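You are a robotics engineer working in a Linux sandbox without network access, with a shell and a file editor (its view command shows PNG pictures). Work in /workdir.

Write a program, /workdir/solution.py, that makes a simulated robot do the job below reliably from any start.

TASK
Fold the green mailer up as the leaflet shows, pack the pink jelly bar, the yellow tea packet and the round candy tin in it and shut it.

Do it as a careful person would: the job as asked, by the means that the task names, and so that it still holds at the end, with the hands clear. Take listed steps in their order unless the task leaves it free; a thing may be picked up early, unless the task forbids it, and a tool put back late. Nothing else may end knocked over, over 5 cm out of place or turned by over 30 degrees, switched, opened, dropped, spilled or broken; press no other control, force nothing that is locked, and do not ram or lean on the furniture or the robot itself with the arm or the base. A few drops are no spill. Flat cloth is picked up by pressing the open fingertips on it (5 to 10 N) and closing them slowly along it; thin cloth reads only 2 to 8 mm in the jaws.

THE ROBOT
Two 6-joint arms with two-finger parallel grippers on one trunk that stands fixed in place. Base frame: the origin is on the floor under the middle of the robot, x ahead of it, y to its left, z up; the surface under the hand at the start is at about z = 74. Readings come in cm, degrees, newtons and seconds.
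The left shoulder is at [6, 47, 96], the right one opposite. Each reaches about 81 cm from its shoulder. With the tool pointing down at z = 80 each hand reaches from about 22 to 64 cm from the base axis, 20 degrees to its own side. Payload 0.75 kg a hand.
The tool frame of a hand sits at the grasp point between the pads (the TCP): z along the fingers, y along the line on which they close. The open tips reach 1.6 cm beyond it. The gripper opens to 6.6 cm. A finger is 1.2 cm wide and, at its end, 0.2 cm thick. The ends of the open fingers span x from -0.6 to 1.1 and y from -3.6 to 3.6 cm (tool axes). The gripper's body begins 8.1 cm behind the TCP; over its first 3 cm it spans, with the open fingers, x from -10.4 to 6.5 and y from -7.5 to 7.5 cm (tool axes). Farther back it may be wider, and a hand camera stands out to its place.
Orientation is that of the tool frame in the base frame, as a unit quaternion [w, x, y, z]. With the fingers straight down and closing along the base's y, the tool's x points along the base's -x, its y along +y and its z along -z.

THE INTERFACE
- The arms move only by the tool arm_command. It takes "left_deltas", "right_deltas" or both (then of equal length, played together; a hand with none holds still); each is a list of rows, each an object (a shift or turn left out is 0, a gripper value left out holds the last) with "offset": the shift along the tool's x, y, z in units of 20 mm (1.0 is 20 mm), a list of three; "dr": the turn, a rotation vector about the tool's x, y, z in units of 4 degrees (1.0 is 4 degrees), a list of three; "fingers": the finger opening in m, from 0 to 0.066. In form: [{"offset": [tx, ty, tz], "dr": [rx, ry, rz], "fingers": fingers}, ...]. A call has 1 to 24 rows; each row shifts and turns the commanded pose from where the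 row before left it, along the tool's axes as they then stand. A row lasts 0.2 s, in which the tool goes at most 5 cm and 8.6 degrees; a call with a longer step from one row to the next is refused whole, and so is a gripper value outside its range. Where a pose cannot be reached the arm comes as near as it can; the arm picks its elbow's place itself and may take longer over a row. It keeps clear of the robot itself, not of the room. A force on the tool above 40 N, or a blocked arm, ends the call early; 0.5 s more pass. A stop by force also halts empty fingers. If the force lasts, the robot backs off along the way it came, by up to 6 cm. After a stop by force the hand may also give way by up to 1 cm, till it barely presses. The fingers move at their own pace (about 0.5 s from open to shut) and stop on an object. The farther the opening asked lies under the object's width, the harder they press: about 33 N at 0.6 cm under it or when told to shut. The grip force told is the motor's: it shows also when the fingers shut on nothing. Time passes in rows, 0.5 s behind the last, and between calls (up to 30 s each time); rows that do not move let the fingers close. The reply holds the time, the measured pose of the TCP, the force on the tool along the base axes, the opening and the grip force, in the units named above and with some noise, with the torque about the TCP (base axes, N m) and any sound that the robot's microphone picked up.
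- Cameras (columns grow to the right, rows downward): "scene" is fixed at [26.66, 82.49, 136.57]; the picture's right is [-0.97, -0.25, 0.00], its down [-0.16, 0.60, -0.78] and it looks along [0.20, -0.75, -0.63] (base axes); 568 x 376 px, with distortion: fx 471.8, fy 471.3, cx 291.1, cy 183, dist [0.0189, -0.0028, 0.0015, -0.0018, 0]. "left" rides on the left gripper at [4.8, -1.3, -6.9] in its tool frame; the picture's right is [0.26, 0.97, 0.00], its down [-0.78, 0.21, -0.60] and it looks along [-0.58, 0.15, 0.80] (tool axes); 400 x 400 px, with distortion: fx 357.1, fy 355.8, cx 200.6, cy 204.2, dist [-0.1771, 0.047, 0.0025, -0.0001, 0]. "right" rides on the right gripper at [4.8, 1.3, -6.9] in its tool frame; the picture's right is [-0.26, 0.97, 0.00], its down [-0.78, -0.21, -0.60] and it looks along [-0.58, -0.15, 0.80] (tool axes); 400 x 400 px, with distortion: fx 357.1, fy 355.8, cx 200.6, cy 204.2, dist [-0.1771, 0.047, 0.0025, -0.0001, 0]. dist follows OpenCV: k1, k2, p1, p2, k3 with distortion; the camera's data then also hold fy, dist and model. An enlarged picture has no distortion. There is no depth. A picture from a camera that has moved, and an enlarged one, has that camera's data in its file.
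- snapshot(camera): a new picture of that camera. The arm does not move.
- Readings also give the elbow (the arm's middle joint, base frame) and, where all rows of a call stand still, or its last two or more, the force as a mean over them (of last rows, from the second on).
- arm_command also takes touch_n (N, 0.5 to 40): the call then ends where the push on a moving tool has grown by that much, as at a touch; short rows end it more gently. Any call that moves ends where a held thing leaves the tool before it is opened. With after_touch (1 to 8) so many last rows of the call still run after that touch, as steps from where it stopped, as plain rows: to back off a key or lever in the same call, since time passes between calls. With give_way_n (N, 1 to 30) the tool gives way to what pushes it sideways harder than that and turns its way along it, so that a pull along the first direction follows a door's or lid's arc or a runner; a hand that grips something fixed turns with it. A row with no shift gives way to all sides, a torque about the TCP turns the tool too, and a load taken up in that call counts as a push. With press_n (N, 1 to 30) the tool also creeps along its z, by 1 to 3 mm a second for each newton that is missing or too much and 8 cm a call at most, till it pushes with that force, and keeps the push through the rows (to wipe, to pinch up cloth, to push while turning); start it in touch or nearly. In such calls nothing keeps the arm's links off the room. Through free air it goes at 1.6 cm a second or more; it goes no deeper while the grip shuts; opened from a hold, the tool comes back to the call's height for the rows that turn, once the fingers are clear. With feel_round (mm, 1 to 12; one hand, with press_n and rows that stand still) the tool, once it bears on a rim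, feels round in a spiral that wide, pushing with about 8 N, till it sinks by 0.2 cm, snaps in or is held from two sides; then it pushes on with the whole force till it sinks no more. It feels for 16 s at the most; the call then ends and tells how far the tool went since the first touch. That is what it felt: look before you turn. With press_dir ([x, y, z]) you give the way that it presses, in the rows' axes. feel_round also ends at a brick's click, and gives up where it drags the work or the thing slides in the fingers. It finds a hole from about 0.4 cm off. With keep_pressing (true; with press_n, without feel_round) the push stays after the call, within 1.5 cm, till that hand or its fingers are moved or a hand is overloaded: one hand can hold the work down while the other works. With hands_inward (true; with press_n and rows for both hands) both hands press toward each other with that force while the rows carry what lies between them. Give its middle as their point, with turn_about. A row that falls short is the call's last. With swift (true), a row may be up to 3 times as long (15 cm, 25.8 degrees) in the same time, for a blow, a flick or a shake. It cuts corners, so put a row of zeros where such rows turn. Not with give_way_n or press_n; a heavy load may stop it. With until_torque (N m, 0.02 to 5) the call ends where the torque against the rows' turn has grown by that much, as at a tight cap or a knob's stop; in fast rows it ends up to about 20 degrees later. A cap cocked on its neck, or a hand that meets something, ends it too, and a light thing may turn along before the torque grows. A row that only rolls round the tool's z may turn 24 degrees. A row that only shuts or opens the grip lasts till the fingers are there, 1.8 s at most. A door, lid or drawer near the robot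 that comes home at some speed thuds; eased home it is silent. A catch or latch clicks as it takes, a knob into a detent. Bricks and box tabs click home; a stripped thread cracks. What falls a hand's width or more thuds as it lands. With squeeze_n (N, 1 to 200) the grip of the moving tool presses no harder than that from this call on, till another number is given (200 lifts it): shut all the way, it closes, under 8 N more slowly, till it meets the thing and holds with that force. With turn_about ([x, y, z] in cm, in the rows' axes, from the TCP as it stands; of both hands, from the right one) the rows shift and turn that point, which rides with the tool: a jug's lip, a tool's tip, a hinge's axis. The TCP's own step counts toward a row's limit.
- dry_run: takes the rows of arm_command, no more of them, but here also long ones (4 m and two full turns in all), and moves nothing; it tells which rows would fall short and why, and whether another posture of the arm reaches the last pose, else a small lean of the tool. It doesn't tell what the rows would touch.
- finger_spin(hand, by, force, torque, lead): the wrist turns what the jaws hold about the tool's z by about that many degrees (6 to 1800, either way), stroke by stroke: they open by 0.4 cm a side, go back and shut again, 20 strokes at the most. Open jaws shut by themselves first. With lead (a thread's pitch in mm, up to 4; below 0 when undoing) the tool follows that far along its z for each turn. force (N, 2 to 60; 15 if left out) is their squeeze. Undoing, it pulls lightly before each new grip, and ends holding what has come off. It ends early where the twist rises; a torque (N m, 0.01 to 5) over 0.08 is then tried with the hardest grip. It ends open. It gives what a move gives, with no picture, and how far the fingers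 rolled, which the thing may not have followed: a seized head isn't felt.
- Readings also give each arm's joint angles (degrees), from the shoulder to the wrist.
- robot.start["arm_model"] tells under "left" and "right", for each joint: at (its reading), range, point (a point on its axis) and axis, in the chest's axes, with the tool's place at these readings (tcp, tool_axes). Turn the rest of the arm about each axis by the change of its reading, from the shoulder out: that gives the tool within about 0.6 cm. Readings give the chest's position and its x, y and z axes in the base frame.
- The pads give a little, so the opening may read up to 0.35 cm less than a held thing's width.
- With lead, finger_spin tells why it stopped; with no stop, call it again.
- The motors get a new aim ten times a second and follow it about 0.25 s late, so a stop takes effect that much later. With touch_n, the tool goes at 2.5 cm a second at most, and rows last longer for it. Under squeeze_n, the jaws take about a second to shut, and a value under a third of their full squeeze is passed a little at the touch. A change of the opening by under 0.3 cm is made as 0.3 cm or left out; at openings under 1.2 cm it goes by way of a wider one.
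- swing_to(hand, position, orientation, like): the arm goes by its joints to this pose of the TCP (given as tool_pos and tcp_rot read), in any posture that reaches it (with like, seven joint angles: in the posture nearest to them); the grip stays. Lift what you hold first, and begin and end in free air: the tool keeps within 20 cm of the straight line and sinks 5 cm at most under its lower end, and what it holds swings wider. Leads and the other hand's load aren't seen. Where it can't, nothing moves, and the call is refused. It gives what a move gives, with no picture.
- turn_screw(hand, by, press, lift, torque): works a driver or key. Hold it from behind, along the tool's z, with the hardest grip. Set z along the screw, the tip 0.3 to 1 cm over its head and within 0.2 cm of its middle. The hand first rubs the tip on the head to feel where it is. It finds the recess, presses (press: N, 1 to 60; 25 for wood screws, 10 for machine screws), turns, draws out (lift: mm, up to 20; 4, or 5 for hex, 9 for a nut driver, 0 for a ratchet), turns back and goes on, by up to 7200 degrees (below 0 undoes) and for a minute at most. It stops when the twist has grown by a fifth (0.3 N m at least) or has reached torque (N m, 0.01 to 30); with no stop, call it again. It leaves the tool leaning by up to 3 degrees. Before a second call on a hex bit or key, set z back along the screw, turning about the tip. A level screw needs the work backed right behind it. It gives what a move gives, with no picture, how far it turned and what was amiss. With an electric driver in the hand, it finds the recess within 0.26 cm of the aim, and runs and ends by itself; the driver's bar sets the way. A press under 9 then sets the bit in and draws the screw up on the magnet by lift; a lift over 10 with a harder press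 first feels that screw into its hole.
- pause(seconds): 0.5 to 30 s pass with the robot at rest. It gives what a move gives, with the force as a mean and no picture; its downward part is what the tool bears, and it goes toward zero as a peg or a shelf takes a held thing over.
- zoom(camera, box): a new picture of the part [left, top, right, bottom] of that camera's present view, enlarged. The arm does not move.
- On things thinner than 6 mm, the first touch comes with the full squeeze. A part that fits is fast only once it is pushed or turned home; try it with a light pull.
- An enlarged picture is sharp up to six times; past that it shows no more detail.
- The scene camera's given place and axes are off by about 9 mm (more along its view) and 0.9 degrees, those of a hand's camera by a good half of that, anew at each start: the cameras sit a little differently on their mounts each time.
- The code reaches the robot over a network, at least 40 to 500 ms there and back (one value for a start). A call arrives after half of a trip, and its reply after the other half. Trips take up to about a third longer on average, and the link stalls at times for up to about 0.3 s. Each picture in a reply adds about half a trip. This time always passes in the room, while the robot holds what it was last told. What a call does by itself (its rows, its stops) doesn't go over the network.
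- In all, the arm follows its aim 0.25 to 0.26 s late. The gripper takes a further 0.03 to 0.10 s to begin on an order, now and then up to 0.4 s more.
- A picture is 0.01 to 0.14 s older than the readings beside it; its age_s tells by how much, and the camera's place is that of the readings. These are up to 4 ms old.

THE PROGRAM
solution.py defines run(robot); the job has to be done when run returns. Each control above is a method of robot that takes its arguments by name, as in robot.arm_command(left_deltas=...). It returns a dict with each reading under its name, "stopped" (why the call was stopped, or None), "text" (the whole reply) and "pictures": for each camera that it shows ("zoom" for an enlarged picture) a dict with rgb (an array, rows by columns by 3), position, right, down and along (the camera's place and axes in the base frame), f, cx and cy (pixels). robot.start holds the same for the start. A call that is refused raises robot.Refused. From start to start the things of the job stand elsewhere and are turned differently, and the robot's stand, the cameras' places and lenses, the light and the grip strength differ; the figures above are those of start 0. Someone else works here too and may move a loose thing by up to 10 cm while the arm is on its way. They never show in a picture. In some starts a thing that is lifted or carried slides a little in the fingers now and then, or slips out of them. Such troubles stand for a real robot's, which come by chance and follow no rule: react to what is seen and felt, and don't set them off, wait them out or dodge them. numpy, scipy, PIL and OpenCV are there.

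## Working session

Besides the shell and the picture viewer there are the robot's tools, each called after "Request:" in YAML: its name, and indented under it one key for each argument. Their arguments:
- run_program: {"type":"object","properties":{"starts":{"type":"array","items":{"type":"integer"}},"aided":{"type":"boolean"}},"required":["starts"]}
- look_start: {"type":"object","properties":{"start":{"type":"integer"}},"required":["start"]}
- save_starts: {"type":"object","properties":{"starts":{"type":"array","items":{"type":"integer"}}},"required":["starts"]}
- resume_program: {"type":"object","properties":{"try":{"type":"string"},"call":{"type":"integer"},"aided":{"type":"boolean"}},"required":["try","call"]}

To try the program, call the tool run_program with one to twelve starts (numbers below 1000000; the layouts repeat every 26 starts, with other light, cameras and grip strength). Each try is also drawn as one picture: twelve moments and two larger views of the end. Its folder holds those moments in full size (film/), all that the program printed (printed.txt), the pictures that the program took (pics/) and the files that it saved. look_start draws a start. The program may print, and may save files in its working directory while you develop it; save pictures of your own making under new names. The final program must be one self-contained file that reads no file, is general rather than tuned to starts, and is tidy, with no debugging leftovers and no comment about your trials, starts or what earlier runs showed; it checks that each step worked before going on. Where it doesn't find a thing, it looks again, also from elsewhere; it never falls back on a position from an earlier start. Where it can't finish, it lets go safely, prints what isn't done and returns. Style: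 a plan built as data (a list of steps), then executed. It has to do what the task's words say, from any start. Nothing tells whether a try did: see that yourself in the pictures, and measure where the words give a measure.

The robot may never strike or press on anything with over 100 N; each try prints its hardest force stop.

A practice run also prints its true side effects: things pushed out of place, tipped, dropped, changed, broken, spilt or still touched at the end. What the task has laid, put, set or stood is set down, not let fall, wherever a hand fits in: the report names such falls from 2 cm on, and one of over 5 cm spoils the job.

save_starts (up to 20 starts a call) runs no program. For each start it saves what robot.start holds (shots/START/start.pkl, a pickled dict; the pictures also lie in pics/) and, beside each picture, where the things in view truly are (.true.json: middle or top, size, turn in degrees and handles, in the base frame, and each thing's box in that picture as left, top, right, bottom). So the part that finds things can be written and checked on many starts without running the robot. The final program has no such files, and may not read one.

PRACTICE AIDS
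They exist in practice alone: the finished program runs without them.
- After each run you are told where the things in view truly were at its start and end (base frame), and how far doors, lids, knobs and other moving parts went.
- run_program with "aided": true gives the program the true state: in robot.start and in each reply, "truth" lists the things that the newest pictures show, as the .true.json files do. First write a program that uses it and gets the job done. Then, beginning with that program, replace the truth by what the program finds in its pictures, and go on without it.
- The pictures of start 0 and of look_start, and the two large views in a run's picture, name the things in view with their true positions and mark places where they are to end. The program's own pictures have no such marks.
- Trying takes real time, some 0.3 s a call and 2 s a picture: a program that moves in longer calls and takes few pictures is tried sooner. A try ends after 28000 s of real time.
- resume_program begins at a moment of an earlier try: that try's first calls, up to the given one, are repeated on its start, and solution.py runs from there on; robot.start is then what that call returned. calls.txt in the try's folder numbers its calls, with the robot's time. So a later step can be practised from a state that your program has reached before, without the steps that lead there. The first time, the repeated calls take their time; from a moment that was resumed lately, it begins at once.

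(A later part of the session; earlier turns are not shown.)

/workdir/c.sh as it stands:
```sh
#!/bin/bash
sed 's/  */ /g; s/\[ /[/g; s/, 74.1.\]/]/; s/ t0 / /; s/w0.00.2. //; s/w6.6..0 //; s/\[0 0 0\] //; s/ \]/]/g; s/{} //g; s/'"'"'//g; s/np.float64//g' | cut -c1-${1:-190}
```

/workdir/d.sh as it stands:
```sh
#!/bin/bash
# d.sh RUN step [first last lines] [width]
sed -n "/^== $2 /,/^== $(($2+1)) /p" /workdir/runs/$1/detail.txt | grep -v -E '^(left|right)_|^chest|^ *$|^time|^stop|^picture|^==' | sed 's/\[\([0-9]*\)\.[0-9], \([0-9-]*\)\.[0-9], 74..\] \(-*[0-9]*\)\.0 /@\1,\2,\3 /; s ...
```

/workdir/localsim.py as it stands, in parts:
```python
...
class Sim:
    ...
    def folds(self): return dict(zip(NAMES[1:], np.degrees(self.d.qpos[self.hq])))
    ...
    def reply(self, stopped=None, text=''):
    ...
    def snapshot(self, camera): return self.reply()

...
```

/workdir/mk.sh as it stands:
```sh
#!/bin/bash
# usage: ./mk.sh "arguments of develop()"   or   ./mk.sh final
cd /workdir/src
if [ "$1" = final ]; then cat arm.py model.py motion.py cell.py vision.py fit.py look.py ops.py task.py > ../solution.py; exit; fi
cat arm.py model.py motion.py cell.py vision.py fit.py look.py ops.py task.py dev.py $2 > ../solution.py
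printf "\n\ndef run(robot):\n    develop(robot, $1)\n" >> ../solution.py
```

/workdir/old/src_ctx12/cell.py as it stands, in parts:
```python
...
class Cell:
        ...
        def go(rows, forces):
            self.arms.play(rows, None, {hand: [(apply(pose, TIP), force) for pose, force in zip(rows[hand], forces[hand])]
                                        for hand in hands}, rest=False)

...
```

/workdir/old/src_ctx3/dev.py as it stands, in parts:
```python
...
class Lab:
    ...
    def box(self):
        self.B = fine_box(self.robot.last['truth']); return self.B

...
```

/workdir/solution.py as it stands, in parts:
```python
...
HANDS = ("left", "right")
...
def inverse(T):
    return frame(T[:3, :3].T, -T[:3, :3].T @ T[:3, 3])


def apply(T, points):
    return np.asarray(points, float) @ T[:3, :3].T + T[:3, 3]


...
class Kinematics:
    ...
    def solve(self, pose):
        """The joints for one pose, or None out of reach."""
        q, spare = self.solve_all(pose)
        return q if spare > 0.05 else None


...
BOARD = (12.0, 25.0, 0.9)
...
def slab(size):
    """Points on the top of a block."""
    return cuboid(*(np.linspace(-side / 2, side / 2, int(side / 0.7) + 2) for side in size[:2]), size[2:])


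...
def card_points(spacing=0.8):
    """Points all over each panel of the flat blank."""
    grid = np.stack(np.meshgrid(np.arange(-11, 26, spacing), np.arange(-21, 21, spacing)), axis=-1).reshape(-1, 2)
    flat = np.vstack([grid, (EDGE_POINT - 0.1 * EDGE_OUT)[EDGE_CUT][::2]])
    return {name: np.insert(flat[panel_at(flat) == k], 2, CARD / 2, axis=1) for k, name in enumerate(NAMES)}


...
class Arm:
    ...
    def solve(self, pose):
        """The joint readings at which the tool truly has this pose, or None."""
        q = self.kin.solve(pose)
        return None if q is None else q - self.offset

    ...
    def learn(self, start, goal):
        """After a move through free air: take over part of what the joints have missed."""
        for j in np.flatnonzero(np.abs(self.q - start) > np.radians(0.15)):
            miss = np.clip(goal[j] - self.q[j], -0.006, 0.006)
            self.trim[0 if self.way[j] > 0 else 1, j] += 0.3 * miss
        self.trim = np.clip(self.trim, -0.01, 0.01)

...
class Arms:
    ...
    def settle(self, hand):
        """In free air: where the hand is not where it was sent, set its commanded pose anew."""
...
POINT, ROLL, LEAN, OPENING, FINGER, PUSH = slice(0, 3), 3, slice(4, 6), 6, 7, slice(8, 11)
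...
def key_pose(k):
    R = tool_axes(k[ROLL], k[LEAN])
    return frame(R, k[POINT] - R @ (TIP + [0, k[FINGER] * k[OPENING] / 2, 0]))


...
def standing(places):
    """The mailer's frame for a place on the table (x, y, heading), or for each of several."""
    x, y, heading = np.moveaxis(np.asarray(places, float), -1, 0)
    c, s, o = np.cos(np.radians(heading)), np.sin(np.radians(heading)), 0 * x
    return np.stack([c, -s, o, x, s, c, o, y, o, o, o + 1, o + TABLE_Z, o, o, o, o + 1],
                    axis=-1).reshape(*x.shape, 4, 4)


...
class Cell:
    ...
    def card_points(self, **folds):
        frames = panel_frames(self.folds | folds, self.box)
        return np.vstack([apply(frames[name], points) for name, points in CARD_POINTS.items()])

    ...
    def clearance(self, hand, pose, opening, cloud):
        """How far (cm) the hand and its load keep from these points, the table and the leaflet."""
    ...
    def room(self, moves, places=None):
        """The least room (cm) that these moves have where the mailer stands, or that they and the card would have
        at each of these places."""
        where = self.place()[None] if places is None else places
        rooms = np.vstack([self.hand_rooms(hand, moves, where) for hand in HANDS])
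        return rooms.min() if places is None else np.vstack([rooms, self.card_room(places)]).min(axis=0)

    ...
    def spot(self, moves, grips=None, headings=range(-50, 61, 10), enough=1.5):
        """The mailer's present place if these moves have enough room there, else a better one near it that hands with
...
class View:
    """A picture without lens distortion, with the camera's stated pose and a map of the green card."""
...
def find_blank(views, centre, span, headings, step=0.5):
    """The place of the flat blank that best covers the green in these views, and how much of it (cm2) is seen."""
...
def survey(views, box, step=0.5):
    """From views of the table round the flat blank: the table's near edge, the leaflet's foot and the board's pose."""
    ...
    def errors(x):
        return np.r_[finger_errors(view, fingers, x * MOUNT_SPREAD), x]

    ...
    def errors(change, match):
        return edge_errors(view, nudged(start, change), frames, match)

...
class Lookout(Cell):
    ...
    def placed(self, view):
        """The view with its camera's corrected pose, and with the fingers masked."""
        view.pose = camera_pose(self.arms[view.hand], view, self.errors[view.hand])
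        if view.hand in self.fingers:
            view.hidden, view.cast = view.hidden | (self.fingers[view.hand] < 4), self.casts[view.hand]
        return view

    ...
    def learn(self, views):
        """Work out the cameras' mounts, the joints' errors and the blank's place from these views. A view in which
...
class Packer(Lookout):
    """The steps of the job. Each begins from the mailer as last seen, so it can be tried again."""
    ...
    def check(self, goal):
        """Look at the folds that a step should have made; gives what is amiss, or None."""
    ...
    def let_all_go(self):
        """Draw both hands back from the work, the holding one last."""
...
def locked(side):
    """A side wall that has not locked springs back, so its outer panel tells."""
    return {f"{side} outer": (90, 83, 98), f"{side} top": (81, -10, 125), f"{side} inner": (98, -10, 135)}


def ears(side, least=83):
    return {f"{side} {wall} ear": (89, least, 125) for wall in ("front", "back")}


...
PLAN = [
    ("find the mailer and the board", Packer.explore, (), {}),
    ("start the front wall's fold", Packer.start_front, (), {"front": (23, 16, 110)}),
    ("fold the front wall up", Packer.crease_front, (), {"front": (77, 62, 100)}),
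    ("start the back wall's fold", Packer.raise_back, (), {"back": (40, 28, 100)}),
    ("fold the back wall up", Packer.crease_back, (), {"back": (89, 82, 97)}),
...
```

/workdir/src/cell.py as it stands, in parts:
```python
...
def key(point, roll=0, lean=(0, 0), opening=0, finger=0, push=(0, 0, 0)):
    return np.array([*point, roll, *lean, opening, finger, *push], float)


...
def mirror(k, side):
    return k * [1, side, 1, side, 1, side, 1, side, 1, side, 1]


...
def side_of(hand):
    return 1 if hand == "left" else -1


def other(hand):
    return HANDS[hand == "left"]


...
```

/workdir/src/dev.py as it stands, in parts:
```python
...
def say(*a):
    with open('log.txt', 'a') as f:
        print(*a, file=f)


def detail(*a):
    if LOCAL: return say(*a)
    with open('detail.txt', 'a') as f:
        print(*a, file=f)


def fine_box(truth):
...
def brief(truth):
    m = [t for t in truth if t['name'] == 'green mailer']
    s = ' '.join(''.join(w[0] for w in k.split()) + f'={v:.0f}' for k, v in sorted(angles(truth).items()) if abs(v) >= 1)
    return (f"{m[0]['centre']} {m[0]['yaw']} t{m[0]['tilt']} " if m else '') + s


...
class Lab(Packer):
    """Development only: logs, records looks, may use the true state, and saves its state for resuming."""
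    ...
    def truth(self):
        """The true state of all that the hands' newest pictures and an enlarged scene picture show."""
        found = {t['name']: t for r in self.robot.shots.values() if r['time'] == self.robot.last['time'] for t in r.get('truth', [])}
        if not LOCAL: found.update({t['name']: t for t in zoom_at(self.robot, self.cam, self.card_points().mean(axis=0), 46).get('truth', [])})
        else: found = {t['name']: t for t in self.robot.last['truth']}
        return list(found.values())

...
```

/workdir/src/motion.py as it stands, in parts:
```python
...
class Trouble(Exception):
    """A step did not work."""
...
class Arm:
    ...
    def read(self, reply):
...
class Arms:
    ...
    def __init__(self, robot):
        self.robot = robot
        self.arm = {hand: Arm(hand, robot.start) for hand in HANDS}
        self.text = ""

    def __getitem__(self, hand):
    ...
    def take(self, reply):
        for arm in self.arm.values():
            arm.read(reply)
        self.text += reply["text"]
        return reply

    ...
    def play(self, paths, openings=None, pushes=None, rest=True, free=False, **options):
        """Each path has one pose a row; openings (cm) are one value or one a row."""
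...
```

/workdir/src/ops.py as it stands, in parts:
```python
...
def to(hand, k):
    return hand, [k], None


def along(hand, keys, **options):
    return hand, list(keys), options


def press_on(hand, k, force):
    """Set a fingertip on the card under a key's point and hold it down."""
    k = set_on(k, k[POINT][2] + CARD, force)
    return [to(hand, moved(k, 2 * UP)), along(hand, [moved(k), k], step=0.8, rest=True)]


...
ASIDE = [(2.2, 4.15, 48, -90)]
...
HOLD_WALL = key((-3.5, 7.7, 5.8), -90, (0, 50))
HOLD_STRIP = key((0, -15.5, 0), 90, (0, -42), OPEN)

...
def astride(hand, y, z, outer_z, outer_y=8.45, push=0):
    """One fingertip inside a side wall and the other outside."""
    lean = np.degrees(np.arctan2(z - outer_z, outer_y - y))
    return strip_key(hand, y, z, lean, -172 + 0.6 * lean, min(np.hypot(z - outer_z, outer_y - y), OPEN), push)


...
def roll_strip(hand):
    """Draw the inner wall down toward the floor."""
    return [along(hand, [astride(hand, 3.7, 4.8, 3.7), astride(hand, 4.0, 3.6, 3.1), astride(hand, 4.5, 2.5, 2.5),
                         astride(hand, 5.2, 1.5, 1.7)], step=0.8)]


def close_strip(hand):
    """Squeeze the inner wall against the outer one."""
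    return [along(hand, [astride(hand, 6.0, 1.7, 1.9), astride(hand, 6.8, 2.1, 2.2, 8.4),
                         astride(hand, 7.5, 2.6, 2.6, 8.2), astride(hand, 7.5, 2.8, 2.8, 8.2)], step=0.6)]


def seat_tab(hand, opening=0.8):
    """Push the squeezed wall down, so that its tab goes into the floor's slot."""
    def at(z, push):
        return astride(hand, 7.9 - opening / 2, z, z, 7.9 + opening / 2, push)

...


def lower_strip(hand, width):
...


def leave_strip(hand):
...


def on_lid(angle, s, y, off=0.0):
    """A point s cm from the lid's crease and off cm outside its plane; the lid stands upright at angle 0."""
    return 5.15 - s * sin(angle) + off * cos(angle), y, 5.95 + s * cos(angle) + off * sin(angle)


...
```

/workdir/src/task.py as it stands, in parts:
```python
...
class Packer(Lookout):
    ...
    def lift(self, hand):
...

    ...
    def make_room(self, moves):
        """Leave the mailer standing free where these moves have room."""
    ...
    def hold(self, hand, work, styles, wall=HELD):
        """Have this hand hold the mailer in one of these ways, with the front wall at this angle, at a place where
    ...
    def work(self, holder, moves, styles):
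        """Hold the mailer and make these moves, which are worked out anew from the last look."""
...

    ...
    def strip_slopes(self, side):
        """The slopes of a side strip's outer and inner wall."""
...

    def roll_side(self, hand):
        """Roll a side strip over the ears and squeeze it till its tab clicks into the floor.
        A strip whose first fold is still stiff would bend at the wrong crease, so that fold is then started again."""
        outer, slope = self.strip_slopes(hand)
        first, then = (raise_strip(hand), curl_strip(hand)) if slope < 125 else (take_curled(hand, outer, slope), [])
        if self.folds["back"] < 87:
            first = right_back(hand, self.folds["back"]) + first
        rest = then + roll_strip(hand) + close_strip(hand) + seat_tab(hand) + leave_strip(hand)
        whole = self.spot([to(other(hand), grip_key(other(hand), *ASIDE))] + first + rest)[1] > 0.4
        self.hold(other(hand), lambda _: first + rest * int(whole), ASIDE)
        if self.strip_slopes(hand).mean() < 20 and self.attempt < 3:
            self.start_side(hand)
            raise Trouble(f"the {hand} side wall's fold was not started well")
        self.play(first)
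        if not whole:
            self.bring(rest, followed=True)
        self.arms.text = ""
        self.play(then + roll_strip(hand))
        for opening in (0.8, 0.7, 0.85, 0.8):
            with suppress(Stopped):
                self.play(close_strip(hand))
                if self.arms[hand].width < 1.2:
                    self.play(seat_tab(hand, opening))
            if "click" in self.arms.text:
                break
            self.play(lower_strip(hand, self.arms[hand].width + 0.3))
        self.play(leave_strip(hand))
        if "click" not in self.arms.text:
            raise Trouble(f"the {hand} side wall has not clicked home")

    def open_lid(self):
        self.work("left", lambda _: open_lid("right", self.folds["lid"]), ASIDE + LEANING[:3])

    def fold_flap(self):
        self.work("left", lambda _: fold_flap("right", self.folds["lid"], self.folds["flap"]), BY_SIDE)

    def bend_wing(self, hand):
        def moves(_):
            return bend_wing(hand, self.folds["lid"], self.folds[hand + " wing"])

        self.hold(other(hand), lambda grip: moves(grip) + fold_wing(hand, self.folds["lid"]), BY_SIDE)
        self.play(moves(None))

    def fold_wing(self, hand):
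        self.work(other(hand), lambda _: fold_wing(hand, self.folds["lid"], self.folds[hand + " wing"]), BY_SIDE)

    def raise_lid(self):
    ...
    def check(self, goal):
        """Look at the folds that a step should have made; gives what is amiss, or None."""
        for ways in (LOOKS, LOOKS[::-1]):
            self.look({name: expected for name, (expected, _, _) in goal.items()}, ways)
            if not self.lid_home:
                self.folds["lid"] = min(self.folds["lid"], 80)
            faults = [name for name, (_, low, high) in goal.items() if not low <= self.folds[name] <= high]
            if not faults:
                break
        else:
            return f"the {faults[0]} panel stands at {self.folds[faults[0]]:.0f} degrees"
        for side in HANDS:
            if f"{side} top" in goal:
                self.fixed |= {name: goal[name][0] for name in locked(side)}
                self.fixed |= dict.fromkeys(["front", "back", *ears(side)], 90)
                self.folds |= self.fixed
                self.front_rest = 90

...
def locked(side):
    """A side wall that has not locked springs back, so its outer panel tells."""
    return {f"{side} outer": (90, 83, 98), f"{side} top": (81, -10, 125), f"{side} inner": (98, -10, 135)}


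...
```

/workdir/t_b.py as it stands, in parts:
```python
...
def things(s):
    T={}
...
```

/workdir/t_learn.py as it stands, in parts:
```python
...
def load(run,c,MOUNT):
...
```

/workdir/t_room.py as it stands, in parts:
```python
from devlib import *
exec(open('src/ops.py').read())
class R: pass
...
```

```bash
cd /workdir && rm -rf old/src_090 && cp -r src old/src_090 && python - <<'E'
import re
def sub(f,a,b):
    s=open(f).read(); assert s.count(a)==1,(f,a,s.count(a)); open(f,'w').write(s.replace(a,b))
sub('src/motion.py','        self.text = ""\n','        self.clicks = 0\n')
sub('src/motion.py','        self.text += reply["text"]\n','        self.clicks += "click" in reply["text"]\n')
sub('src/task.py','''        outer, slope = self.strip_slopes(hand)
        first, then =''','''        outer, slope = self.strip_slopes(hand)
        if outer > 82 and slope > 150:
            self.push_wall_home(hand)
            return
        first, then =''')
sub('src/task.py','''        self.arms.text = ""
        self.play(then + roll_strip(hand))
        for opening in (0.8, 0.7, 0.85, 0.8):
            with suppress(Stopped):
                self.play(close_strip(hand))
                if self.arms[hand].width < 1.2:
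                    self.play(seat_tab(hand, opening))
            if "click" in self.arms.text:
                break
            self.play(lower_strip(hand, self.arms[hand].width + 0.3))
        self.play(leave_strip(hand))
        if "click" not in self.arms.text:
            raise Trouble(f"the {hand} side wall has not clicked home")
''','''        self.play(then + roll_strip(hand))
        self.seat_wall(hand)

    def seat_wall(self, hand):
        """With the fingers astride a rolled wall: squeeze it and push it down till it clicks, and let it go."""
        clicks = self.arms.clicks
        for opening in (0.8, 0.7, 0.85, 0.8):
            with suppress(Stopped):
                self.play(close_strip(hand))
                if self.arms[hand].width < 1.2:
                    self.play(seat_tab(hand, opening))
            if self.arms.clicks > clicks:
                break
            self.play(lower_strip(hand, self.arms[hand].width + 0.3))
        self.play(leave_strip(hand))

    def push_wall_home(self, hand):
        """A wall that stands rolled in without a click has its tab caught in the slot's mouth: press on its top,
        and the next time squeeze it anew."""
        if self.attempt % 2:
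            moves = press_on(hand, mirror(ON_TAB, side_of(hand)), 24)
            self.make_room(moves)
            self.play(moves)
            self.lift(hand)
        else:
            self.hold(other(hand), lambda _: come_astride(hand) + close_strip(hand) + seat_tab(hand), ASIDE)
            self.play(come_astride(hand))
            self.seat_wall(hand)
''')
sub('src/task.py','''            if f"{side} top" in goal:
                self.fixed |=''','''            if f"{side} top" in goal:
                if not self.arms.clicks:
                    return f"the {side} side wall has not clicked home"
                self.arms.clicks = 0
                self.fixed |=''')
sub('src/task.py','"""A side wall that has not locked springs back, so its outer panel tells."""','"""The folds of a side whose wall is locked; of these, only the outer panel shows well."""')
sub('src/ops.py','''HOLD_STRIP = ''','''ON_TAB = key((0, 7.7, 5.8), 180, (-10, 15))
HOLD_STRIP = ''')
sub('src/ops.py','''def on_lid(angle''','''def come_astride(hand):
    return [to(hand, astride(hand, 6.4, 8, 7.3, 9.6)), along(hand, [astride(hand, 6.4, 2.6, 2.6, 9.6)])]


def on_lid(angle''')
E
grep -n "def set_on" -A8 src/*.py; grep -n "^TIP\|def tool_axes" -A4 src/*.py; sed -n 40,130p src/cell.py; grep -n "arms.text" *.py src/*.py | grep -v solution | head
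```

```text
src/cell.py:43:def set_on(k, level, force=0):
src/cell.py-44-    """The key raised or lowered till the fingers bear on this level."""
src/cell.py-45-    lowest = apply(key_pose(k), np.vstack(hand_hulls("left", k[OPENING])[:2]))[:, 2].min()
src/cell.py-46-    return moved(k, (0, 0, level - lowest), (0, 0, -force))
src/cell.py-47-
src/cell.py-48-
src/cell.py-49-def between(a, b, step, turn):
src/cell.py-50-    """Keys from a (left out) to b, at most step cm and turn degrees apart."""
src/cell.py-51-    count = int(max(np.linalg.norm(b[POINT] - a[POINT]) / step, gap(key_pose(a), key_pose(b))[1] / turn,
src/model.py:124:TIP = np.array([0.25, 0.0, 1.7])
src/model.py-125-
src/model.py-126-
src/model.py-127-def hand_hulls(hand, opening):
src/model.py-128-    """The gripper as convex parts (corner points in the tool's frame)."""
--
src/motion.py:194:def tool_axes(roll, lean=(0, 0)):
src/motion.py-195-    """Fingers down with the hand's camera looking along the bearing roll (degrees); lean then moves
src/motion.py-196-    the wrist over by so many degrees toward x and y."""
src/motion.py-197-    return rot(np.radians([-lean[1], lean[0], 0])) @ rz(np.radians(roll)) @ np.diag([-1.0, 1.0, -1.0])
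    return carried(k, frame(R, point - R @ point))


def set_on(k, level, force=0):
    """The key raised or lowered till the fingers bear on this level."""
    lowest = apply(key_pose(k), np.vstack(hand_hulls("left", k[OPENING])[:2]))[:, 2].min()
    return moved(k, (0, 0, level - lowest), (0, 0, -force))


def between(a, b, step, turn):
    """Keys from a (left out) to b, at most step cm and turn degrees apart."""
    count = int(max(np.linalg.norm(b[POINT] - a[POINT]) / step, gap(key_pose(a), key_pose(b))[1] / turn,
                    abs(b[ROLL] - a[ROLL]) / turn, abs(b[OPENING] - a[OPENING]) / 1.6,
                    np.abs(b[PUSH] - a[PUSH]).max() / 6)) + 1
    return [a + (b - a) * (k + 1) / count for k in range(count)]


def standing(places):
    """The mailer's frame for a place on the table (x, y, heading), or for each of several."""
    x, y, heading = np.moveaxis(np.asarray(places, float), -1, 0)
    c, s, o = np.cos(np.radians(heading)), np.sin(np.radians(heading)), 0 * x
    return np.stack([c, -s, o, x, s, c, o, y, o, o, o + 1, o + TABLE_Z, o, o, o, o + 1],
                    axis=-1).reshape(*x.shape, 4, 4)


def side_of(hand):
    return 1 if hand == "left" else -1


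def other(hand):
    return HANDS[hand == "left"]


class Cell:
    """Both arms, what is known of the things on the table, and moves among them."""

    HOME = {"left": frame(tool_axes(0), (24, 52, 96)), "right": frame(tool_axes(0), (28, -30, 100))}

    def __init__(self, robot):
        self.robot = robot
        self.arms = Arms(robot)
        self.box = np.eye(4)
        self.folds = dict.fromkeys(NAMES[1:], 0.0)
        self.things = {}
        self.keys = {hand: key((0, 0, 30)) for hand in HANDS}
        self.load = {}
        self.idle = set(HANDS)
        self.staying = set()
        self.holder = None
        self.table_x = self.leaflet_x = self.board = None

    def arm_points(self, hand):
        """Points on a hand and its forearm."""
        arm = self.arms[hand]
        elbow, wrist, pose = arm.kin.links(arm.q + arm.offset)
        forearm = np.linspace(wrist, elbow, 12)[:, None] + 4 * np.vstack([np.eye(3), -np.eye(3)])
        return np.vstack([apply(pose, hand_shape(hand, round(arm.opening))[2]), forearm.reshape(-1, 3)])

    def card_points(self, **folds):
        frames = panel_frames(self.folds | folds, self.box)
        return np.vstack([apply(frames[name], points) for name, points in CARD_POINTS.items()])

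    def obstacles(self, hand):
        return np.vstack([self.card_points(), self.arm_points(other(hand)), *self.things.values()])

    def clearance(self, hand, pose, opening, cloud):
        """How far (cm) the hand and its load keep from these points, the table and the leaflet."""
        planes, corners, _ = hand_shape(hand, round(2 * max(opening, self.arms[hand].width * (hand in self.load))) / 2)
        if hand in self.load:
            planes, corners = planes + [self.load[hand][0]], np.vstack([corners, self.load[hand][1]])
        local = apply(inverse(pose), cloud)
        local = local[(np.abs(local - [-2.5, 0, -9]) < [13, 11, 14]).all(axis=1)]
        x, _, z = apply(pose, corners).T
        gaps = [3.0, z.min() - TABLE_Z, (self.leaflet_x + 0.3 * (z - TABLE_Z) - x).min()]
        if len(local):
            gaps += [(local @ part[:, :3].T + part[:, 3]).max(axis=1).min() for part in planes]
        return min(gaps)

    def route(self, hand, goal, opening):
        """Joint paths through free air from where the hand is to a pose: away, across, and in."""
        arm, cloud = self.arms[hand], self.obstacles(hand)
        ends = [arm.q + arm.offset, arm.kin.solve(goal)]
        if not arm.allows(ends[1], opening):
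            raise Trouble(f"the {hand} hand does not reach")
        openings = [arm.opening, opening]

        def stretch(a, b):
            fine = [arm.kin.pose(a + (b - a) * t) for t in np.linspace(0, 1, 5)]
            count = int(4 * max(max(d / 3.8, t / 7.6) for d, t in map(gap, fine, fine[1:]))) + 1
            return list(np.linspace(a, b, count + 1)[1:])
```

```bash
cd /workdir && sed -i 's/^ON_TAB = .*/ON_TAB = key((-0.8, 7.7, 5.8), -90, (-12, 42))/' src/ops.py && cat > x_166.py <<'E'


import json
from PIL import Image


def load_pic(name):
    P = '/workdir/runs/090_start166/pics/'
    d = json.load(open(P + name + '.json')); d['rgb'] = np.array(Image.open(P + name + '.png').convert('RGB'))
    return d


def rebuild():
    start = pickle.load(open('/workdir/shots/166/start.pkl', 'rb'))
    class R: pass
    R.start = start
    c = Packer(R)
    place, seen = find_blank([View(load_pic(n)) for n in ('003_scene', '004_left', '005_right')], (38, 5), 28, range(-180, 180, 4))
    c.box = standing(place); c.leaflet_x = max(59, c.card_points()[:, 0].max())
    views = []
    for f in sorted(glob.glob('/workdir/runs/090_start166/pics/0*.png')):
        n = f.split('/')[-1][:-4]
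        if not 9 <= int(n[:3]) <= 64: continue
        v = View(load_pic(n)); h = v.hand = n[4:]
        v.mount = inverse(c.arms[h].pose) @ View(start['pictures'][h]).stated
        v.joints = c.arms[h].kin.solve(v.stated @ inverse(v.mount))
        views.append(c.placed(v))
    c.learn(views)
    c.table_x, c.leaflet_x, c.board = survey(views, c.box)
    c.things['board'] = apply(c.board, slab(BOARD))
    print(c.place(), c.errors, c.table_x, c.leaflet_x, c.board[:2, 3])
    pickle.dump({k: getattr(c, k) for k in 'errors fingers casts table_x leaflet_x board things'.split()}, open('/workdir/s166.pkl', 'wb'))
    return c


def probe(robot, first_attempt=0, last=11):
    start = pickle.load(open('/workdir/shots/166/start.pkl', 'rb'))
    robot.start.setdefault('pictures', {}).setdefault('scene', start['pictures']['scene'])
    Lab.MODE = 'vision'
    c = Lab(robot)
    c.__dict__.update(pickle.load(open('/workdir/s166.pkl', 'rb')))
    for h in HANDS:
        c.arms[h].offset = c.errors[h][:6]; c.arms[h].opening = c.arms[h].width
    c.fixed = {name: v[0] for name, v in locked('right').items()} | dict.fromkeys(['front', 'back', *ears('right')], 90)
    c.folds |= c.fixed | {'lid': -13, 'left front ear': 89, 'left back ear': 89, 'left outer': 90, 'left top': 81, 'left inner': 98}
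    c.front_rest = 90
    t = list({t['name']: t for cam in ('left', 'right', 'scene') for t in robot.snapshot(camera=cam)['truth']}.values())
    say('before', brief(t))
    c.box = fine_box(t)
    for h in HANDS: c.arms.settle(h)
    for c.number in range(11, last + 1):
        words, step, arguments, goal = PLAN[c.number]
        detail('==', c.number, words)
        for attempt in range(first_attempt if c.number == 11 else 0, 7):
            c.attempt = attempt
            try:
                if attempt and not c.check(goal) and goal: break
                getattr(Lab, step.__name__)(c, *arguments)
                if goal and (fault := c.check(goal)): raise Trouble(fault)
                break
            except Exception:
                c.let_all_go()
        say(c.number, 'attempt', c.attempt, c.place(), brief(c.truth()))
E
./mk.sh "" /workdir/x_166.py && cp solution.py v/dev166.py && cp old/final_090.py solution.py && cat > t_166.py <<'E'
exec(open('v/dev166.py').read())
np.set_printoptions(precision=3,suppress=True)
c=rebuild()
c.fixed = {name: v[0] for name, v in locked('right').items()} | dict.fromkeys(['front', 'back', *ears('right')], 90)
c.folds |= c.fixed | {'lid': -13, 'left front ear': 89, 'left back ear': 89, 'left outer': 90, 'left top': 81, 'left inner': 98}
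for lid in (-13,0):
  c.folds['lid']=lid
  c.box=standing((41,8,-10))
  for h in HANDS:
    m=press_on(h, mirror(ON_TAB, side_of(h)), 24)
    raised=c.card_points(); raised=raised[raised[:,2]>80.6]
    print(h,lid,c.clearance(h,c.box@key_pose(m[1][1][-1]),0,raised),c.room(m),c.spot(m),
      [round(c.clearance(h,c.box@key_pose(k),k[OPENING],c.card_points()),2) for _,ks,_ in come_astride(h) for k in ks], c.room(come_astride(h)))
E
OMP_NUM_THREADS=1 python t_166.py
```

```text
[ 30.762  19.077 -10.356] {'left': array([ 0.003,  0.004, -0.003, -0.018,  0.008,  0.043,  0.322, -0.233,
        0.069, -0.007,  0.005, -0.006]), 'right': array([ 0.01 ,  0.001, -0.005, -0.007, -0.003,  0.008,  0.356,  0.098,
        0.519,  0.007,  0.005,  0.012])} 21.25 62.0 [ 36.5 -17. ]
left -13 2.6865968666277755 8.399999999999999 (array([ 41.,   8., -10.]), np.float64(8.399999999999999)) [np.float64(1.46), np.float64(0.96)] 9.0
right -13 2.7119460613259267 -0.5015614852612623 (array([41. ,  7.5,  0. ]), np.float64(3.1321982438026894)) [np.float64(1.48), np.float64(0.98)] 1.7982273186270088
left 0 2.238690521564985 8.399999999999999 (array([ 41.,   8., -10.]), np.float64(8.399999999999999)) [np.float64(1.46), np.float64(0.46)] 9.0
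right 0 2.2725497648281507 -0.5015614852612623 (array([41. ,  7.5,  0. ]), np.float64(3.1321982438026894)) [np.float64(1.48), np.float64(0.4)] 1.7982273186270088
```

```bash
cd /workdir && sed 's/    develop(robot, )/    probe(robot, 1)/' v/dev166.py > solution.py && tail -3 solution.py
```

```text
def run(robot):
    probe(robot, 1)
```

Request:
resume_program:
  try: "090_start166"
  call: 273
  aided: true

```text
start 166: the program ran to its end; ended at 647 s after 17 calls; force stops 1, the hardest at 40 N; side effects: none; picture: runs/093_start166/film.png
truly, at the start (base frame, cm): green mailer middle [30.9, 19.2, 74.1], turned -100.0 degrees; pink jelly bar middle [37.1, -17.4, 75.8], turned -93.0 degrees; green mailer inside top [31.3, 19.1, 74.3], turned -100.0 degrees; yellow tea packet middle [44.7, -17.8, 75.8], turned -93.0 degrees; round candy tin middle [28.7, -17.1, 75.8], turned -93.0 degrees; preserves board middle [36.5, -17.4, 74.4], turned -93.0 degrees; green mailer right outer wall middle [28.9, 8.1, 74.1], turned to -0.0 degrees (shut 90.0, open 0.0); green mailer right front ear middle [21.3, 10.5, 74.1], turned to -0.0 degrees (shut 90.0, open 0.0); green mailer right inner wall middle [27.7, 1.8, 74.1], turned to -0.0 degrees (shut 90.0, open 0.0); green mailer right wall top middle [28.3, 4.9, 74.1], turned to -0.0 degrees (shut 90.0, open 0.0); green mailer front wall middle [23.0, 20.6, 74.1], turned to -0.0 degrees (shut 90.0, open 0.0); green mailer right back ear middle [36.9, 7.7, 74.1], turned to 0.0 degrees (shut 90.0, open 0.0); green mailer back wall middle [38.8, 17.7, 74.1], turned to -0.0 degrees (shut 90.0, open 0.0); green mailer left front ear middle [25.0, 30.7, 74.1], turned to -0.0 degrees (shut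 90.0, open 0.0); green mailer left outer wall middle [32.9, 30.3, 74.1], turned to -0.0 degrees (shut 90.0, open 0.0); green mailer right lid wing middle [45.0, 7.2, 74.1], turned to 0.0 degrees (shut 90.0, open 0.0)
truly, at the end (base frame, cm): green mailer middle [48.8, 7.0, 74.1], turned -107.0 degrees; pink jelly bar middle [37.1, -17.4, 75.8], turned -93.0 degrees; green mailer inside top [49.1, 6.9, 74.3], turned -107.0 degrees; yellow tea packet middle [44.7, -17.8, 75.8], turned -93.0 degrees; round candy tin middle [28.7, -17.1, 75.8], turned -93.0 degrees; green mailer right lid wing middle [52.4, -3.9, 84.8], turned to 0.7 degrees (shut 90.0, open 0.0); green mailer tuck flap middle [57.1, 4.4, 92.0], turned to -1.0 degrees (shut 90.0, open 0.0); green mailer left lid wing middle [57.6, 14.0, 84.9], turned to 10.2 degrees (shut 90.0, open 0.0); green mailer right wall top middle [46.4, -0.6, 80.0], turned to 79.6 degrees (shut 90.0, open 0.0); green mailer left wall top middle [51.1, 14.7, 80.0], turned to 80.5 degrees (shut 90.0, open 0.0); green mailer lid middle [55.2, 5.0, 84.8], turned to -12.8 degrees (shut 90.0, open 0.0); green mailer left front ear middle [48.2, 15.6, 77.0], turned to 89.4 degrees (shut 90.0, open 0.0); green mailer right back ear middle [49.3, -1.5, 77.0], turned to 89.4 degrees (shut 90.0, open 0.0); green mailer right outer wall middle [46.3, -1.0, 77.1], turned to 89.6 degrees (shut 90.0, open 0.0); green mailer left outer wall middle [51.2, 15.0, 77.1], turned to 89.6 degrees (shut 90.0, open 0.0); green mailer right inner wall middle [46.5, -0.3, 77.3], turned to 99.6 degrees (shut 90.0, open 0.0)
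truly, parts that move: green mailer right outer wall turns from 90 (shut) to 0 (open) degrees: -0 at the start, -0.6 to 90.4 on the way, 89.6 at the end; green mailer right front ear turns from 90 (shut) to 0 (open) degrees: -0 at the start, -6.5 to 170 on the way, 89.4 at the end; green mailer right inner wall turns from 90 (shut) to 0 (open) degrees: -0 at the start, -0.1 to 111.4 on the way, 99.6 at the end; green mailer right wall top turns from 90 (shut) to 0 (open) degrees: -0 at the start, -0.6 to 99.2 on the way, 79.6 at the end; green mailer front wall turns from 90 (shut) to 0 (open) degrees: -0 at the start, -0 to 137.1 on the way, 87.4 at the end; green mailer right back ear turns from 90 (shut) to 0 (open) degrees: 0 at the start, -55.7 to 168.2 on the way, 89.4 at the end; green mailer back wall turns from 90 (shut) to 0 (open) degrees: -0 at the start, -0 to 156.3 on the way, 87.5 at the end; green mailer left front ear turns from 90 (shut) to 0 (open) degrees: -0 at the start, -6.5 to 167.6 on the way, 89.4 at the end
```

```bash
cd /workdir && cp old/final_090.py solution.py && cat runs/092_start166/log.txt; ./d.sh 092_start166 11 1 80 230
```

```text
cat: runs/092_start166/log.txt: No such file or directory
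sed: can't read /workdir/runs/092_start166/detail.txt: No such file or directory
```

```bash
cd /workdir && cmp solution.py old/final_090.py; ls -d runs/09*; cat runs/093_start166/log.txt; ./d.sh 093_start166 11 1 80 230
```

```text
runs/090_start161
runs/090_start162
runs/090_start163
runs/090_start164
runs/090_start165
runs/090_start166
runs/090_start167
runs/090_start168
runs/090_start169
runs/090_start170
runs/090_start171
runs/090_start172
runs/091_start166
runs/093_start166
before [48.5, 6.9, 74.1] -109.0 t0 bw=82 fw=86 lfe=89 llw=10 low=90 lwt=76 l=-13 rbe=89 riw=100 row=90 rwt=80 tf=-1
11 attempt 1 [ 48.67   7.08 -17.21] [48.8, 7.0, 74.1] -107.0 t0 bw=89 fw=88 lfe=89 llw=10 low=90 lwt=80 l=-13 rbe=89 riw=100 row=90 rwt=80 tf=-1
6 LOOK lr m0 [48.4 6.7 -18.3] l=-24 lfe=85 lbe=87 lw=7 lo=88 lt=81 li=98 miss [-0.04 -0.22] 0.7 true lw=10 lt=76 l=-13 lfe=89 b=82 f=86
7 to l [-0.75 7.81 8.45] lag0.1 [-7 0 1] @48,6,-109 bw=83 fw=87 lbe=89 lfe=89 liw=103 llw=10 low=90 lwt=76 l=-13 rwt=80 tf=-1 
8 go l [-0.83 8.94 6.09] lag1.2 [7 3 28] [48.6, 7.0, 75.6] -109.0 t10 bw=85 fw=87 lbe=89 lfe=89 liw=99 llw=10 low=90 lwt=80 l=-13 riw=100 rwt=80 CLICK
9 go l [-0.82 8.04 8.1] lag0.7 [0 0 -8] @48,7,-107 bw=88 fw=87 lbe=89 lfe=89 liw=99 llw=10 low=90 lwt=80 l=-13 rwt=80 tf=-1 
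13 LOOK lr m0 [48.7 7.1 -17.2] l=-18 lfe=87 lbe=87 lw=9 lo=92 lt=81 li=98 miss [-0.15 0.04] -0.2 true l=-13
```

```bash
cd /workdir && python - <<'E'
def sub(f,a,b):
    s=open(f).read(); assert s.count(a)==1,(f,a,s.count(a)); open(f,'w').write(s.replace(a,b))
sub('src/task.py','''            moves = press_on(hand, mirror(ON_TAB, side_of(hand)), 24)
            self.make_room(moves)
            self.play(moves)
            self.lift(hand)
''','''            self.work(other(hand), lambda _: press_on(hand, mirror(ON_TAB, side_of(hand)), 12 + 2 * self.attempt), ASIDE)
            self.lift(hand)
''')
sub('src/task.py','''            self.work(other(hand), lambda _: press_on(hand, mirror(ON_TAB, side_of(hand)), 12 + 2 * self.attempt), ASIDE)
''','''            pressing = press_on(hand, mirror(ON_TAB, side_of(hand)), 14 + 2 * self.attempt)
            self.work(other(hand), lambda _: pressing, ASIDE)
''')
sub('src/ops.py','key((-0.8, 7.7, 5.8), -90, (-12, 42))','key((-0.3, 7.5, 5.8), -90, (-5, 42))')
E
./mk.sh "" /workdir/x_166.py && cp solution.py v/dev166.py && sed 's/    develop(robot, )/    probe(robot, 1)/' v/dev166.py > solution.py
```

```text
(no output)
```

Request:
resume_program:
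  try: "090_start166"
  call: 273
  aided: true

```text
start 166: the program ran to its end; ended at 653 s after 20 calls; force stops 0; side effects: gift front is still touched; picture: runs/094_start166/film.png
truly, at the start (base frame, cm): green mailer middle [30.9, 19.2, 74.1], turned -100.0 degrees; pink jelly bar middle [37.1, -17.4, 75.8], turned -93.0 degrees; green mailer inside top [31.3, 19.1, 74.3], turned -100.0 degrees; yellow tea packet middle [44.7, -17.8, 75.8], turned -93.0 degrees; round candy tin middle [28.7, -17.1, 75.8], turned -93.0 degrees; preserves board middle [36.5, -17.4, 74.4], turned -93.0 degrees; green mailer right outer wall middle [28.9, 8.1, 74.1], turned to -0.0 degrees (shut 90.0, open 0.0); green mailer right front ear middle [21.3, 10.5, 74.1], turned to -0.0 degrees (shut 90.0, open 0.0); green mailer right inner wall middle [27.7, 1.8, 74.1], turned to -0.0 degrees (shut 90.0, open 0.0); green mailer right wall top middle [28.3, 4.9, 74.1], turned to -0.0 degrees (shut 90.0, open 0.0); green mailer front wall middle [23.0, 20.6, 74.1], turned to -0.0 degrees (shut 90.0, open 0.0); green mailer right back ear middle [36.9, 7.7, 74.1], turned to 0.0 degrees (shut 90.0, open 0.0); green mailer back wall middle [38.8, 17.7, 74.1], turned to -0.0 degrees (shut 90.0, open 0.0); green mailer left front ear middle [25.0, 30.7, 74.1], turned to -0.0 degrees (shut 90.0, open 0.0); green mailer left outer wall middle [32.9, 30.3, 74.1], turned to -0.0 degrees (shut 90.0, open 0.0); green mailer right lid wing middle [45.0, 7.2, 74.1], turned to 0.0 degrees (shut 90.0, open 0.0)
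truly, at the end (base frame, cm): green mailer middle [48.6, 6.9, 74.2], turned -108.0 degrees; pink jelly bar middle [37.1, -17.4, 75.8], turned -93.0 degrees; green mailer inside top [49.0, 6.8, 74.3], turned -108.0 degrees; yellow tea packet middle [44.7, -17.8, 75.8], turned -93.0 degrees; round candy tin middle [28.7, -17.1, 75.8], turned -93.0 degrees; green mailer front wall middle [43.6, 8.6, 77.0], turned to 88.1 degrees (shut 90.0, open 0.0); green mailer right front ear middle [43.3, 0.2, 77.0], turned to 89.4 degrees (shut 90.0, open 0.0); green mailer right inner wall middle [46.2, -0.3, 77.3], turned to 99.2 degrees (shut 90.0, open 0.0); green mailer right wall top middle [46.1, -0.7, 80.0], turned to 80.0 degrees (shut 90.0, open 0.0); green mailer right outer wall middle [46.0, -1.0, 77.1], turned to 89.6 degrees (shut 90.0, open 0.0); green mailer right back ear middle [49.0, -1.6, 77.0], turned to 89.4 degrees (shut 90.0, open 0.0); green mailer back wall middle [53.6, 5.3, 77.1], turned to 87.9 degrees (shut 90.0, open 0.0); green mailer left front ear middle [48.2, 15.5, 77.0], turned to 89.4 degrees (shut 90.0, open 0.0); green mailer left inner wall middle [50.9, 14.2, 77.1], turned to 87.7 degrees (shut 90.0, open 0.0); green mailer left wall top middle [51.1, 14.6, 79.9], turned to 91.6 degrees (shut 90.0, open 0.0); green mailer left outer wall middle [51.2, 14.9, 77.1], turned to 89.5 degrees (shut 90.0, open 0.0)
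truly, parts that move: green mailer right outer wall turns from 90 (shut) to 0 (open) degrees: -0 at the start, -0 to 89.6 on the way, 89.6 at the end; green mailer right front ear turns from 90 (shut) to 0 (open) degrees: -0 at the start, -0 to 89.4 on the way, 89.4 at the end; green mailer right inner wall turns from 90 (shut) to 0 (open) degrees: -0 at the start, -0 to 99.6 on the way, 99.2 at the end; green mailer right wall top turns from 90 (shut) to 0 (open) degrees: -0 at the start, -0 to 80 on the way, 80 at the end; green mailer front wall turns from 90 (shut) to 0 (open) degrees: -0 at the start, -0 to 88.1 on the way, 88.1 at the end; green mailer right back ear turns from 90 (shut) to 0 (open) degrees: 0 at the start, 0 to 89.4 on the way, 89.4 at the end; green mailer back wall turns from 90 (shut) to 0 (open) degrees: -0 at the start, -0 to 87.9 on the way, 87.9 at the end; green mailer left front ear turns from 90 (shut) to 0 (open) degrees: -0 at the start, -0 to 89.4 on the way, 89.4 at the end
```

```bash
cd /workdir && cp old/final_090.py solution.py && R=$(ls -d runs/09* | tail -1) && echo $R && cat $R/log.txt; ./d.sh ${R#runs/} 11 1 80 230
```

```text
runs/094_start166
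before [48.5, 6.9, 74.1] -109.0 t0 bw=82 fw=86 lfe=89 llw=10 low=90 lwt=76 l=-13 rbe=89 riw=100 row=90 rwt=80 tf=-1
11 attempt 1 [ 48.43   6.55 -18.03] [48.6, 6.9, 74.2] -108.0 t0 bw=88 fw=88 lfe=89 liw=88 low=90 lwt=92 l=-13 rbe=89 riw=99 row=90 rwt=80
6 LOOK lr m0 [48.4 6.7 -18.3] l=-24 lfe=85 lbe=87 lw=7 lo=88 lt=81 li=98 rw=-3 miss [-0.04 -0.19] 0.7 true lw=10 lt=76 l=-13 lfe=89 b=82 f=86
7 to r [-5.39 -6.38 7.63] lag0.2 w3.80/0 [-1 -3 2] @48,6,-109 bw=83 fw=87 lfe=89 liw=103 lwt=76 l=-13 rbe=89 riw=100 row=90 rwt=80 
8 go r [-5.33 -2.19 3.88] lag0.3 w0.21/30 [1 -2 2] @48,6,-108 bw=83 fw=88 lfe=89 liw=103 low=90 lwt=76 l=-13 rbe=89 riw=99 row=90 rwt=80 
10 LOOK l m0 [48.5 6.5 -18.1] l=-25 lfe=84 lbe=87 lo=90 lt=81 li=98 miss [-0.01 -0.45] 0.1 true b=83 lfe=89 li=103 lt=76 l=-13
11 to l [-0.29 7.76 8.36] lag0.3 [-10 0 0] @48,6,-108 bw=84 fw=88 lbe=89 lfe=89 liw=103 llw=10 low=90 lwt=76 rbe=89 riw=99 row=90 rwt=80 
12 go l [-0.35 7.7 6.37] lag0.2 [1 -2 19] @48,6,-108 bw=87 fw=88 lbe=89 lfe=89 liw=88 llw=10 low=90 lwt=92 rbe=89 riw=99 row=90 rwt=80 CLICK
13 go l [-0.4 7.64 8.28] lag0.5 [1 -1 -8] @48,6,-108 bw=88 fw=88 lbe=89 lfe=89 liw=88 llw=10 low=90 lwt=92 rbe=89 riw=99 row=90 rwt=80 
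16 LOOK l m0 [48.4 6.6 -18.] l=-18 lfe=87 lbe=89 lw=7 lo=90 lt=81 li=98 miss [-0.04 -0.4] 0.1 true li=88 lt=92 l=-13
```

```bash
cd /workdir && sed 's/    develop(robot, )/    probe(robot, 2)/' v/dev166.py > solution.py
```

```text
(no output)
```

Request:
resume_program:
  try: "090_start166"
  call: 273
  aided: true

```text
start 166: the program ran to its end; ended at 659 s after 23 calls; force stops 0; side effects: gift front is still touched; picture: runs/095_start166/film.png
truly, at the start (base frame, cm): green mailer middle [30.9, 19.2, 74.1], turned -100.0 degrees; pink jelly bar middle [37.1, -17.4, 75.8], turned -93.0 degrees; green mailer inside top [31.3, 19.1, 74.3], turned -100.0 degrees; yellow tea packet middle [44.7, -17.8, 75.8], turned -93.0 degrees; round candy tin middle [28.7, -17.1, 75.8], turned -93.0 degrees; preserves board middle [36.5, -17.4, 74.4], turned -93.0 degrees; green mailer right outer wall middle [28.9, 8.1, 74.1], turned to -0.0 degrees (shut 90.0, open 0.0); green mailer right front ear middle [21.3, 10.5, 74.1], turned to -0.0 degrees (shut 90.0, open 0.0); green mailer right inner wall middle [27.7, 1.8, 74.1], turned to -0.0 degrees (shut 90.0, open 0.0); green mailer right wall top middle [28.3, 4.9, 74.1], turned to -0.0 degrees (shut 90.0, open 0.0); green mailer front wall middle [23.0, 20.6, 74.1], turned to -0.0 degrees (shut 90.0, open 0.0); green mailer right back ear middle [36.9, 7.7, 74.1], turned to 0.0 degrees (shut 90.0, open 0.0); green mailer back wall middle [38.8, 17.7, 74.1], turned to -0.0 degrees (shut 90.0, open 0.0); green mailer left front ear middle [25.0, 30.7, 74.1], turned to -0.0 degrees (shut 90.0, open 0.0); green mailer left outer wall middle [32.9, 30.3, 74.1], turned to -0.0 degrees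 (shut 90.0, open 0.0); green mailer right lid wing middle [45.0, 7.2, 74.1], turned to 0.0 degrees (shut 90.0, open 0.0)
truly, at the end (base frame, cm): green mailer middle [48.6, 7.0, 74.2], turned -107.0 degrees; pink jelly bar middle [37.1, -17.4, 75.8], turned -93.0 degrees; green mailer inside top [49.0, 6.9, 74.3], turned -107.0 degrees; yellow tea packet middle [44.7, -17.8, 75.8], turned -93.0 degrees; round candy tin middle [28.7, -17.1, 75.8], turned -93.0 degrees; green mailer front wall middle [43.6, 8.5, 77.0], turned to 88.0 degrees (shut 90.0, open 0.0); green mailer right front ear middle [43.4, 0.2, 77.0], turned to 89.4 degrees (shut 90.0, open 0.0); green mailer right wall top middle [46.3, -0.7, 80.0], turned to 79.7 degrees (shut 90.0, open 0.0); green mailer right inner wall middle [46.4, -0.3, 77.3], turned to 99.5 degrees (shut 90.0, open 0.0); green mailer right outer wall middle [46.2, -1.0, 77.1], turned to 89.6 degrees (shut 90.0, open 0.0); green mailer right back ear middle [49.1, -1.6, 77.0], turned to 89.4 degrees (shut 90.0, open 0.0); green mailer back wall middle [53.6, 5.4, 77.1], turned to 88.0 degrees (shut 90.0, open 0.0); green mailer left front ear middle [48.1, 15.5, 77.0], turned to 89.4 degrees (shut 90.0, open 0.0); green mailer left inner wall middle [50.8, 14.3, 77.3], turned to 99.5 degrees (shut 90.0, open 0.0); green mailer left wall top middle [50.9, 14.6, 80.0], turned to 79.7 degrees (shut 90.0, open 0.0); green mailer left outer wall middle [51.0, 15.0, 77.1], turned to 89.6 degrees (shut 90.0, open 0.0)
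truly, parts that move: green mailer right outer wall turns from 90 (shut) to 0 (open) degrees: -0 at the start, -0 to 89.6 on the way, 89.6 at the end; green mailer right front ear turns from 90 (shut) to 0 (open) degrees: -0 at the start, -0 to 89.4 on the way, 89.4 at the end; green mailer right inner wall turns from 90 (shut) to 0 (open) degrees: -0 at the start, -0 to 99.6 on the way, 99.5 at the end; green mailer right wall top turns from 90 (shut) to 0 (open) degrees: -0 at the start, -0 to 79.7 on the way, 79.7 at the end; green mailer front wall turns from 90 (shut) to 0 (open) degrees: -0 at the start, -0 to 88 on the way, 88 at the end; green mailer right back ear turns from 90 (shut) to 0 (open) degrees: 0 at the start, 0 to 89.4 on the way, 89.4 at the end; green mailer back wall turns from 90 (shut) to 0 (open) degrees: -0 at the start, -0 to 88 on the way, 88 at the end; green mailer left front ear turns from 90 (shut) to 0 (open) degrees: -0 at the start, -0 to 89.8 on the way, 89.4 at the end
```

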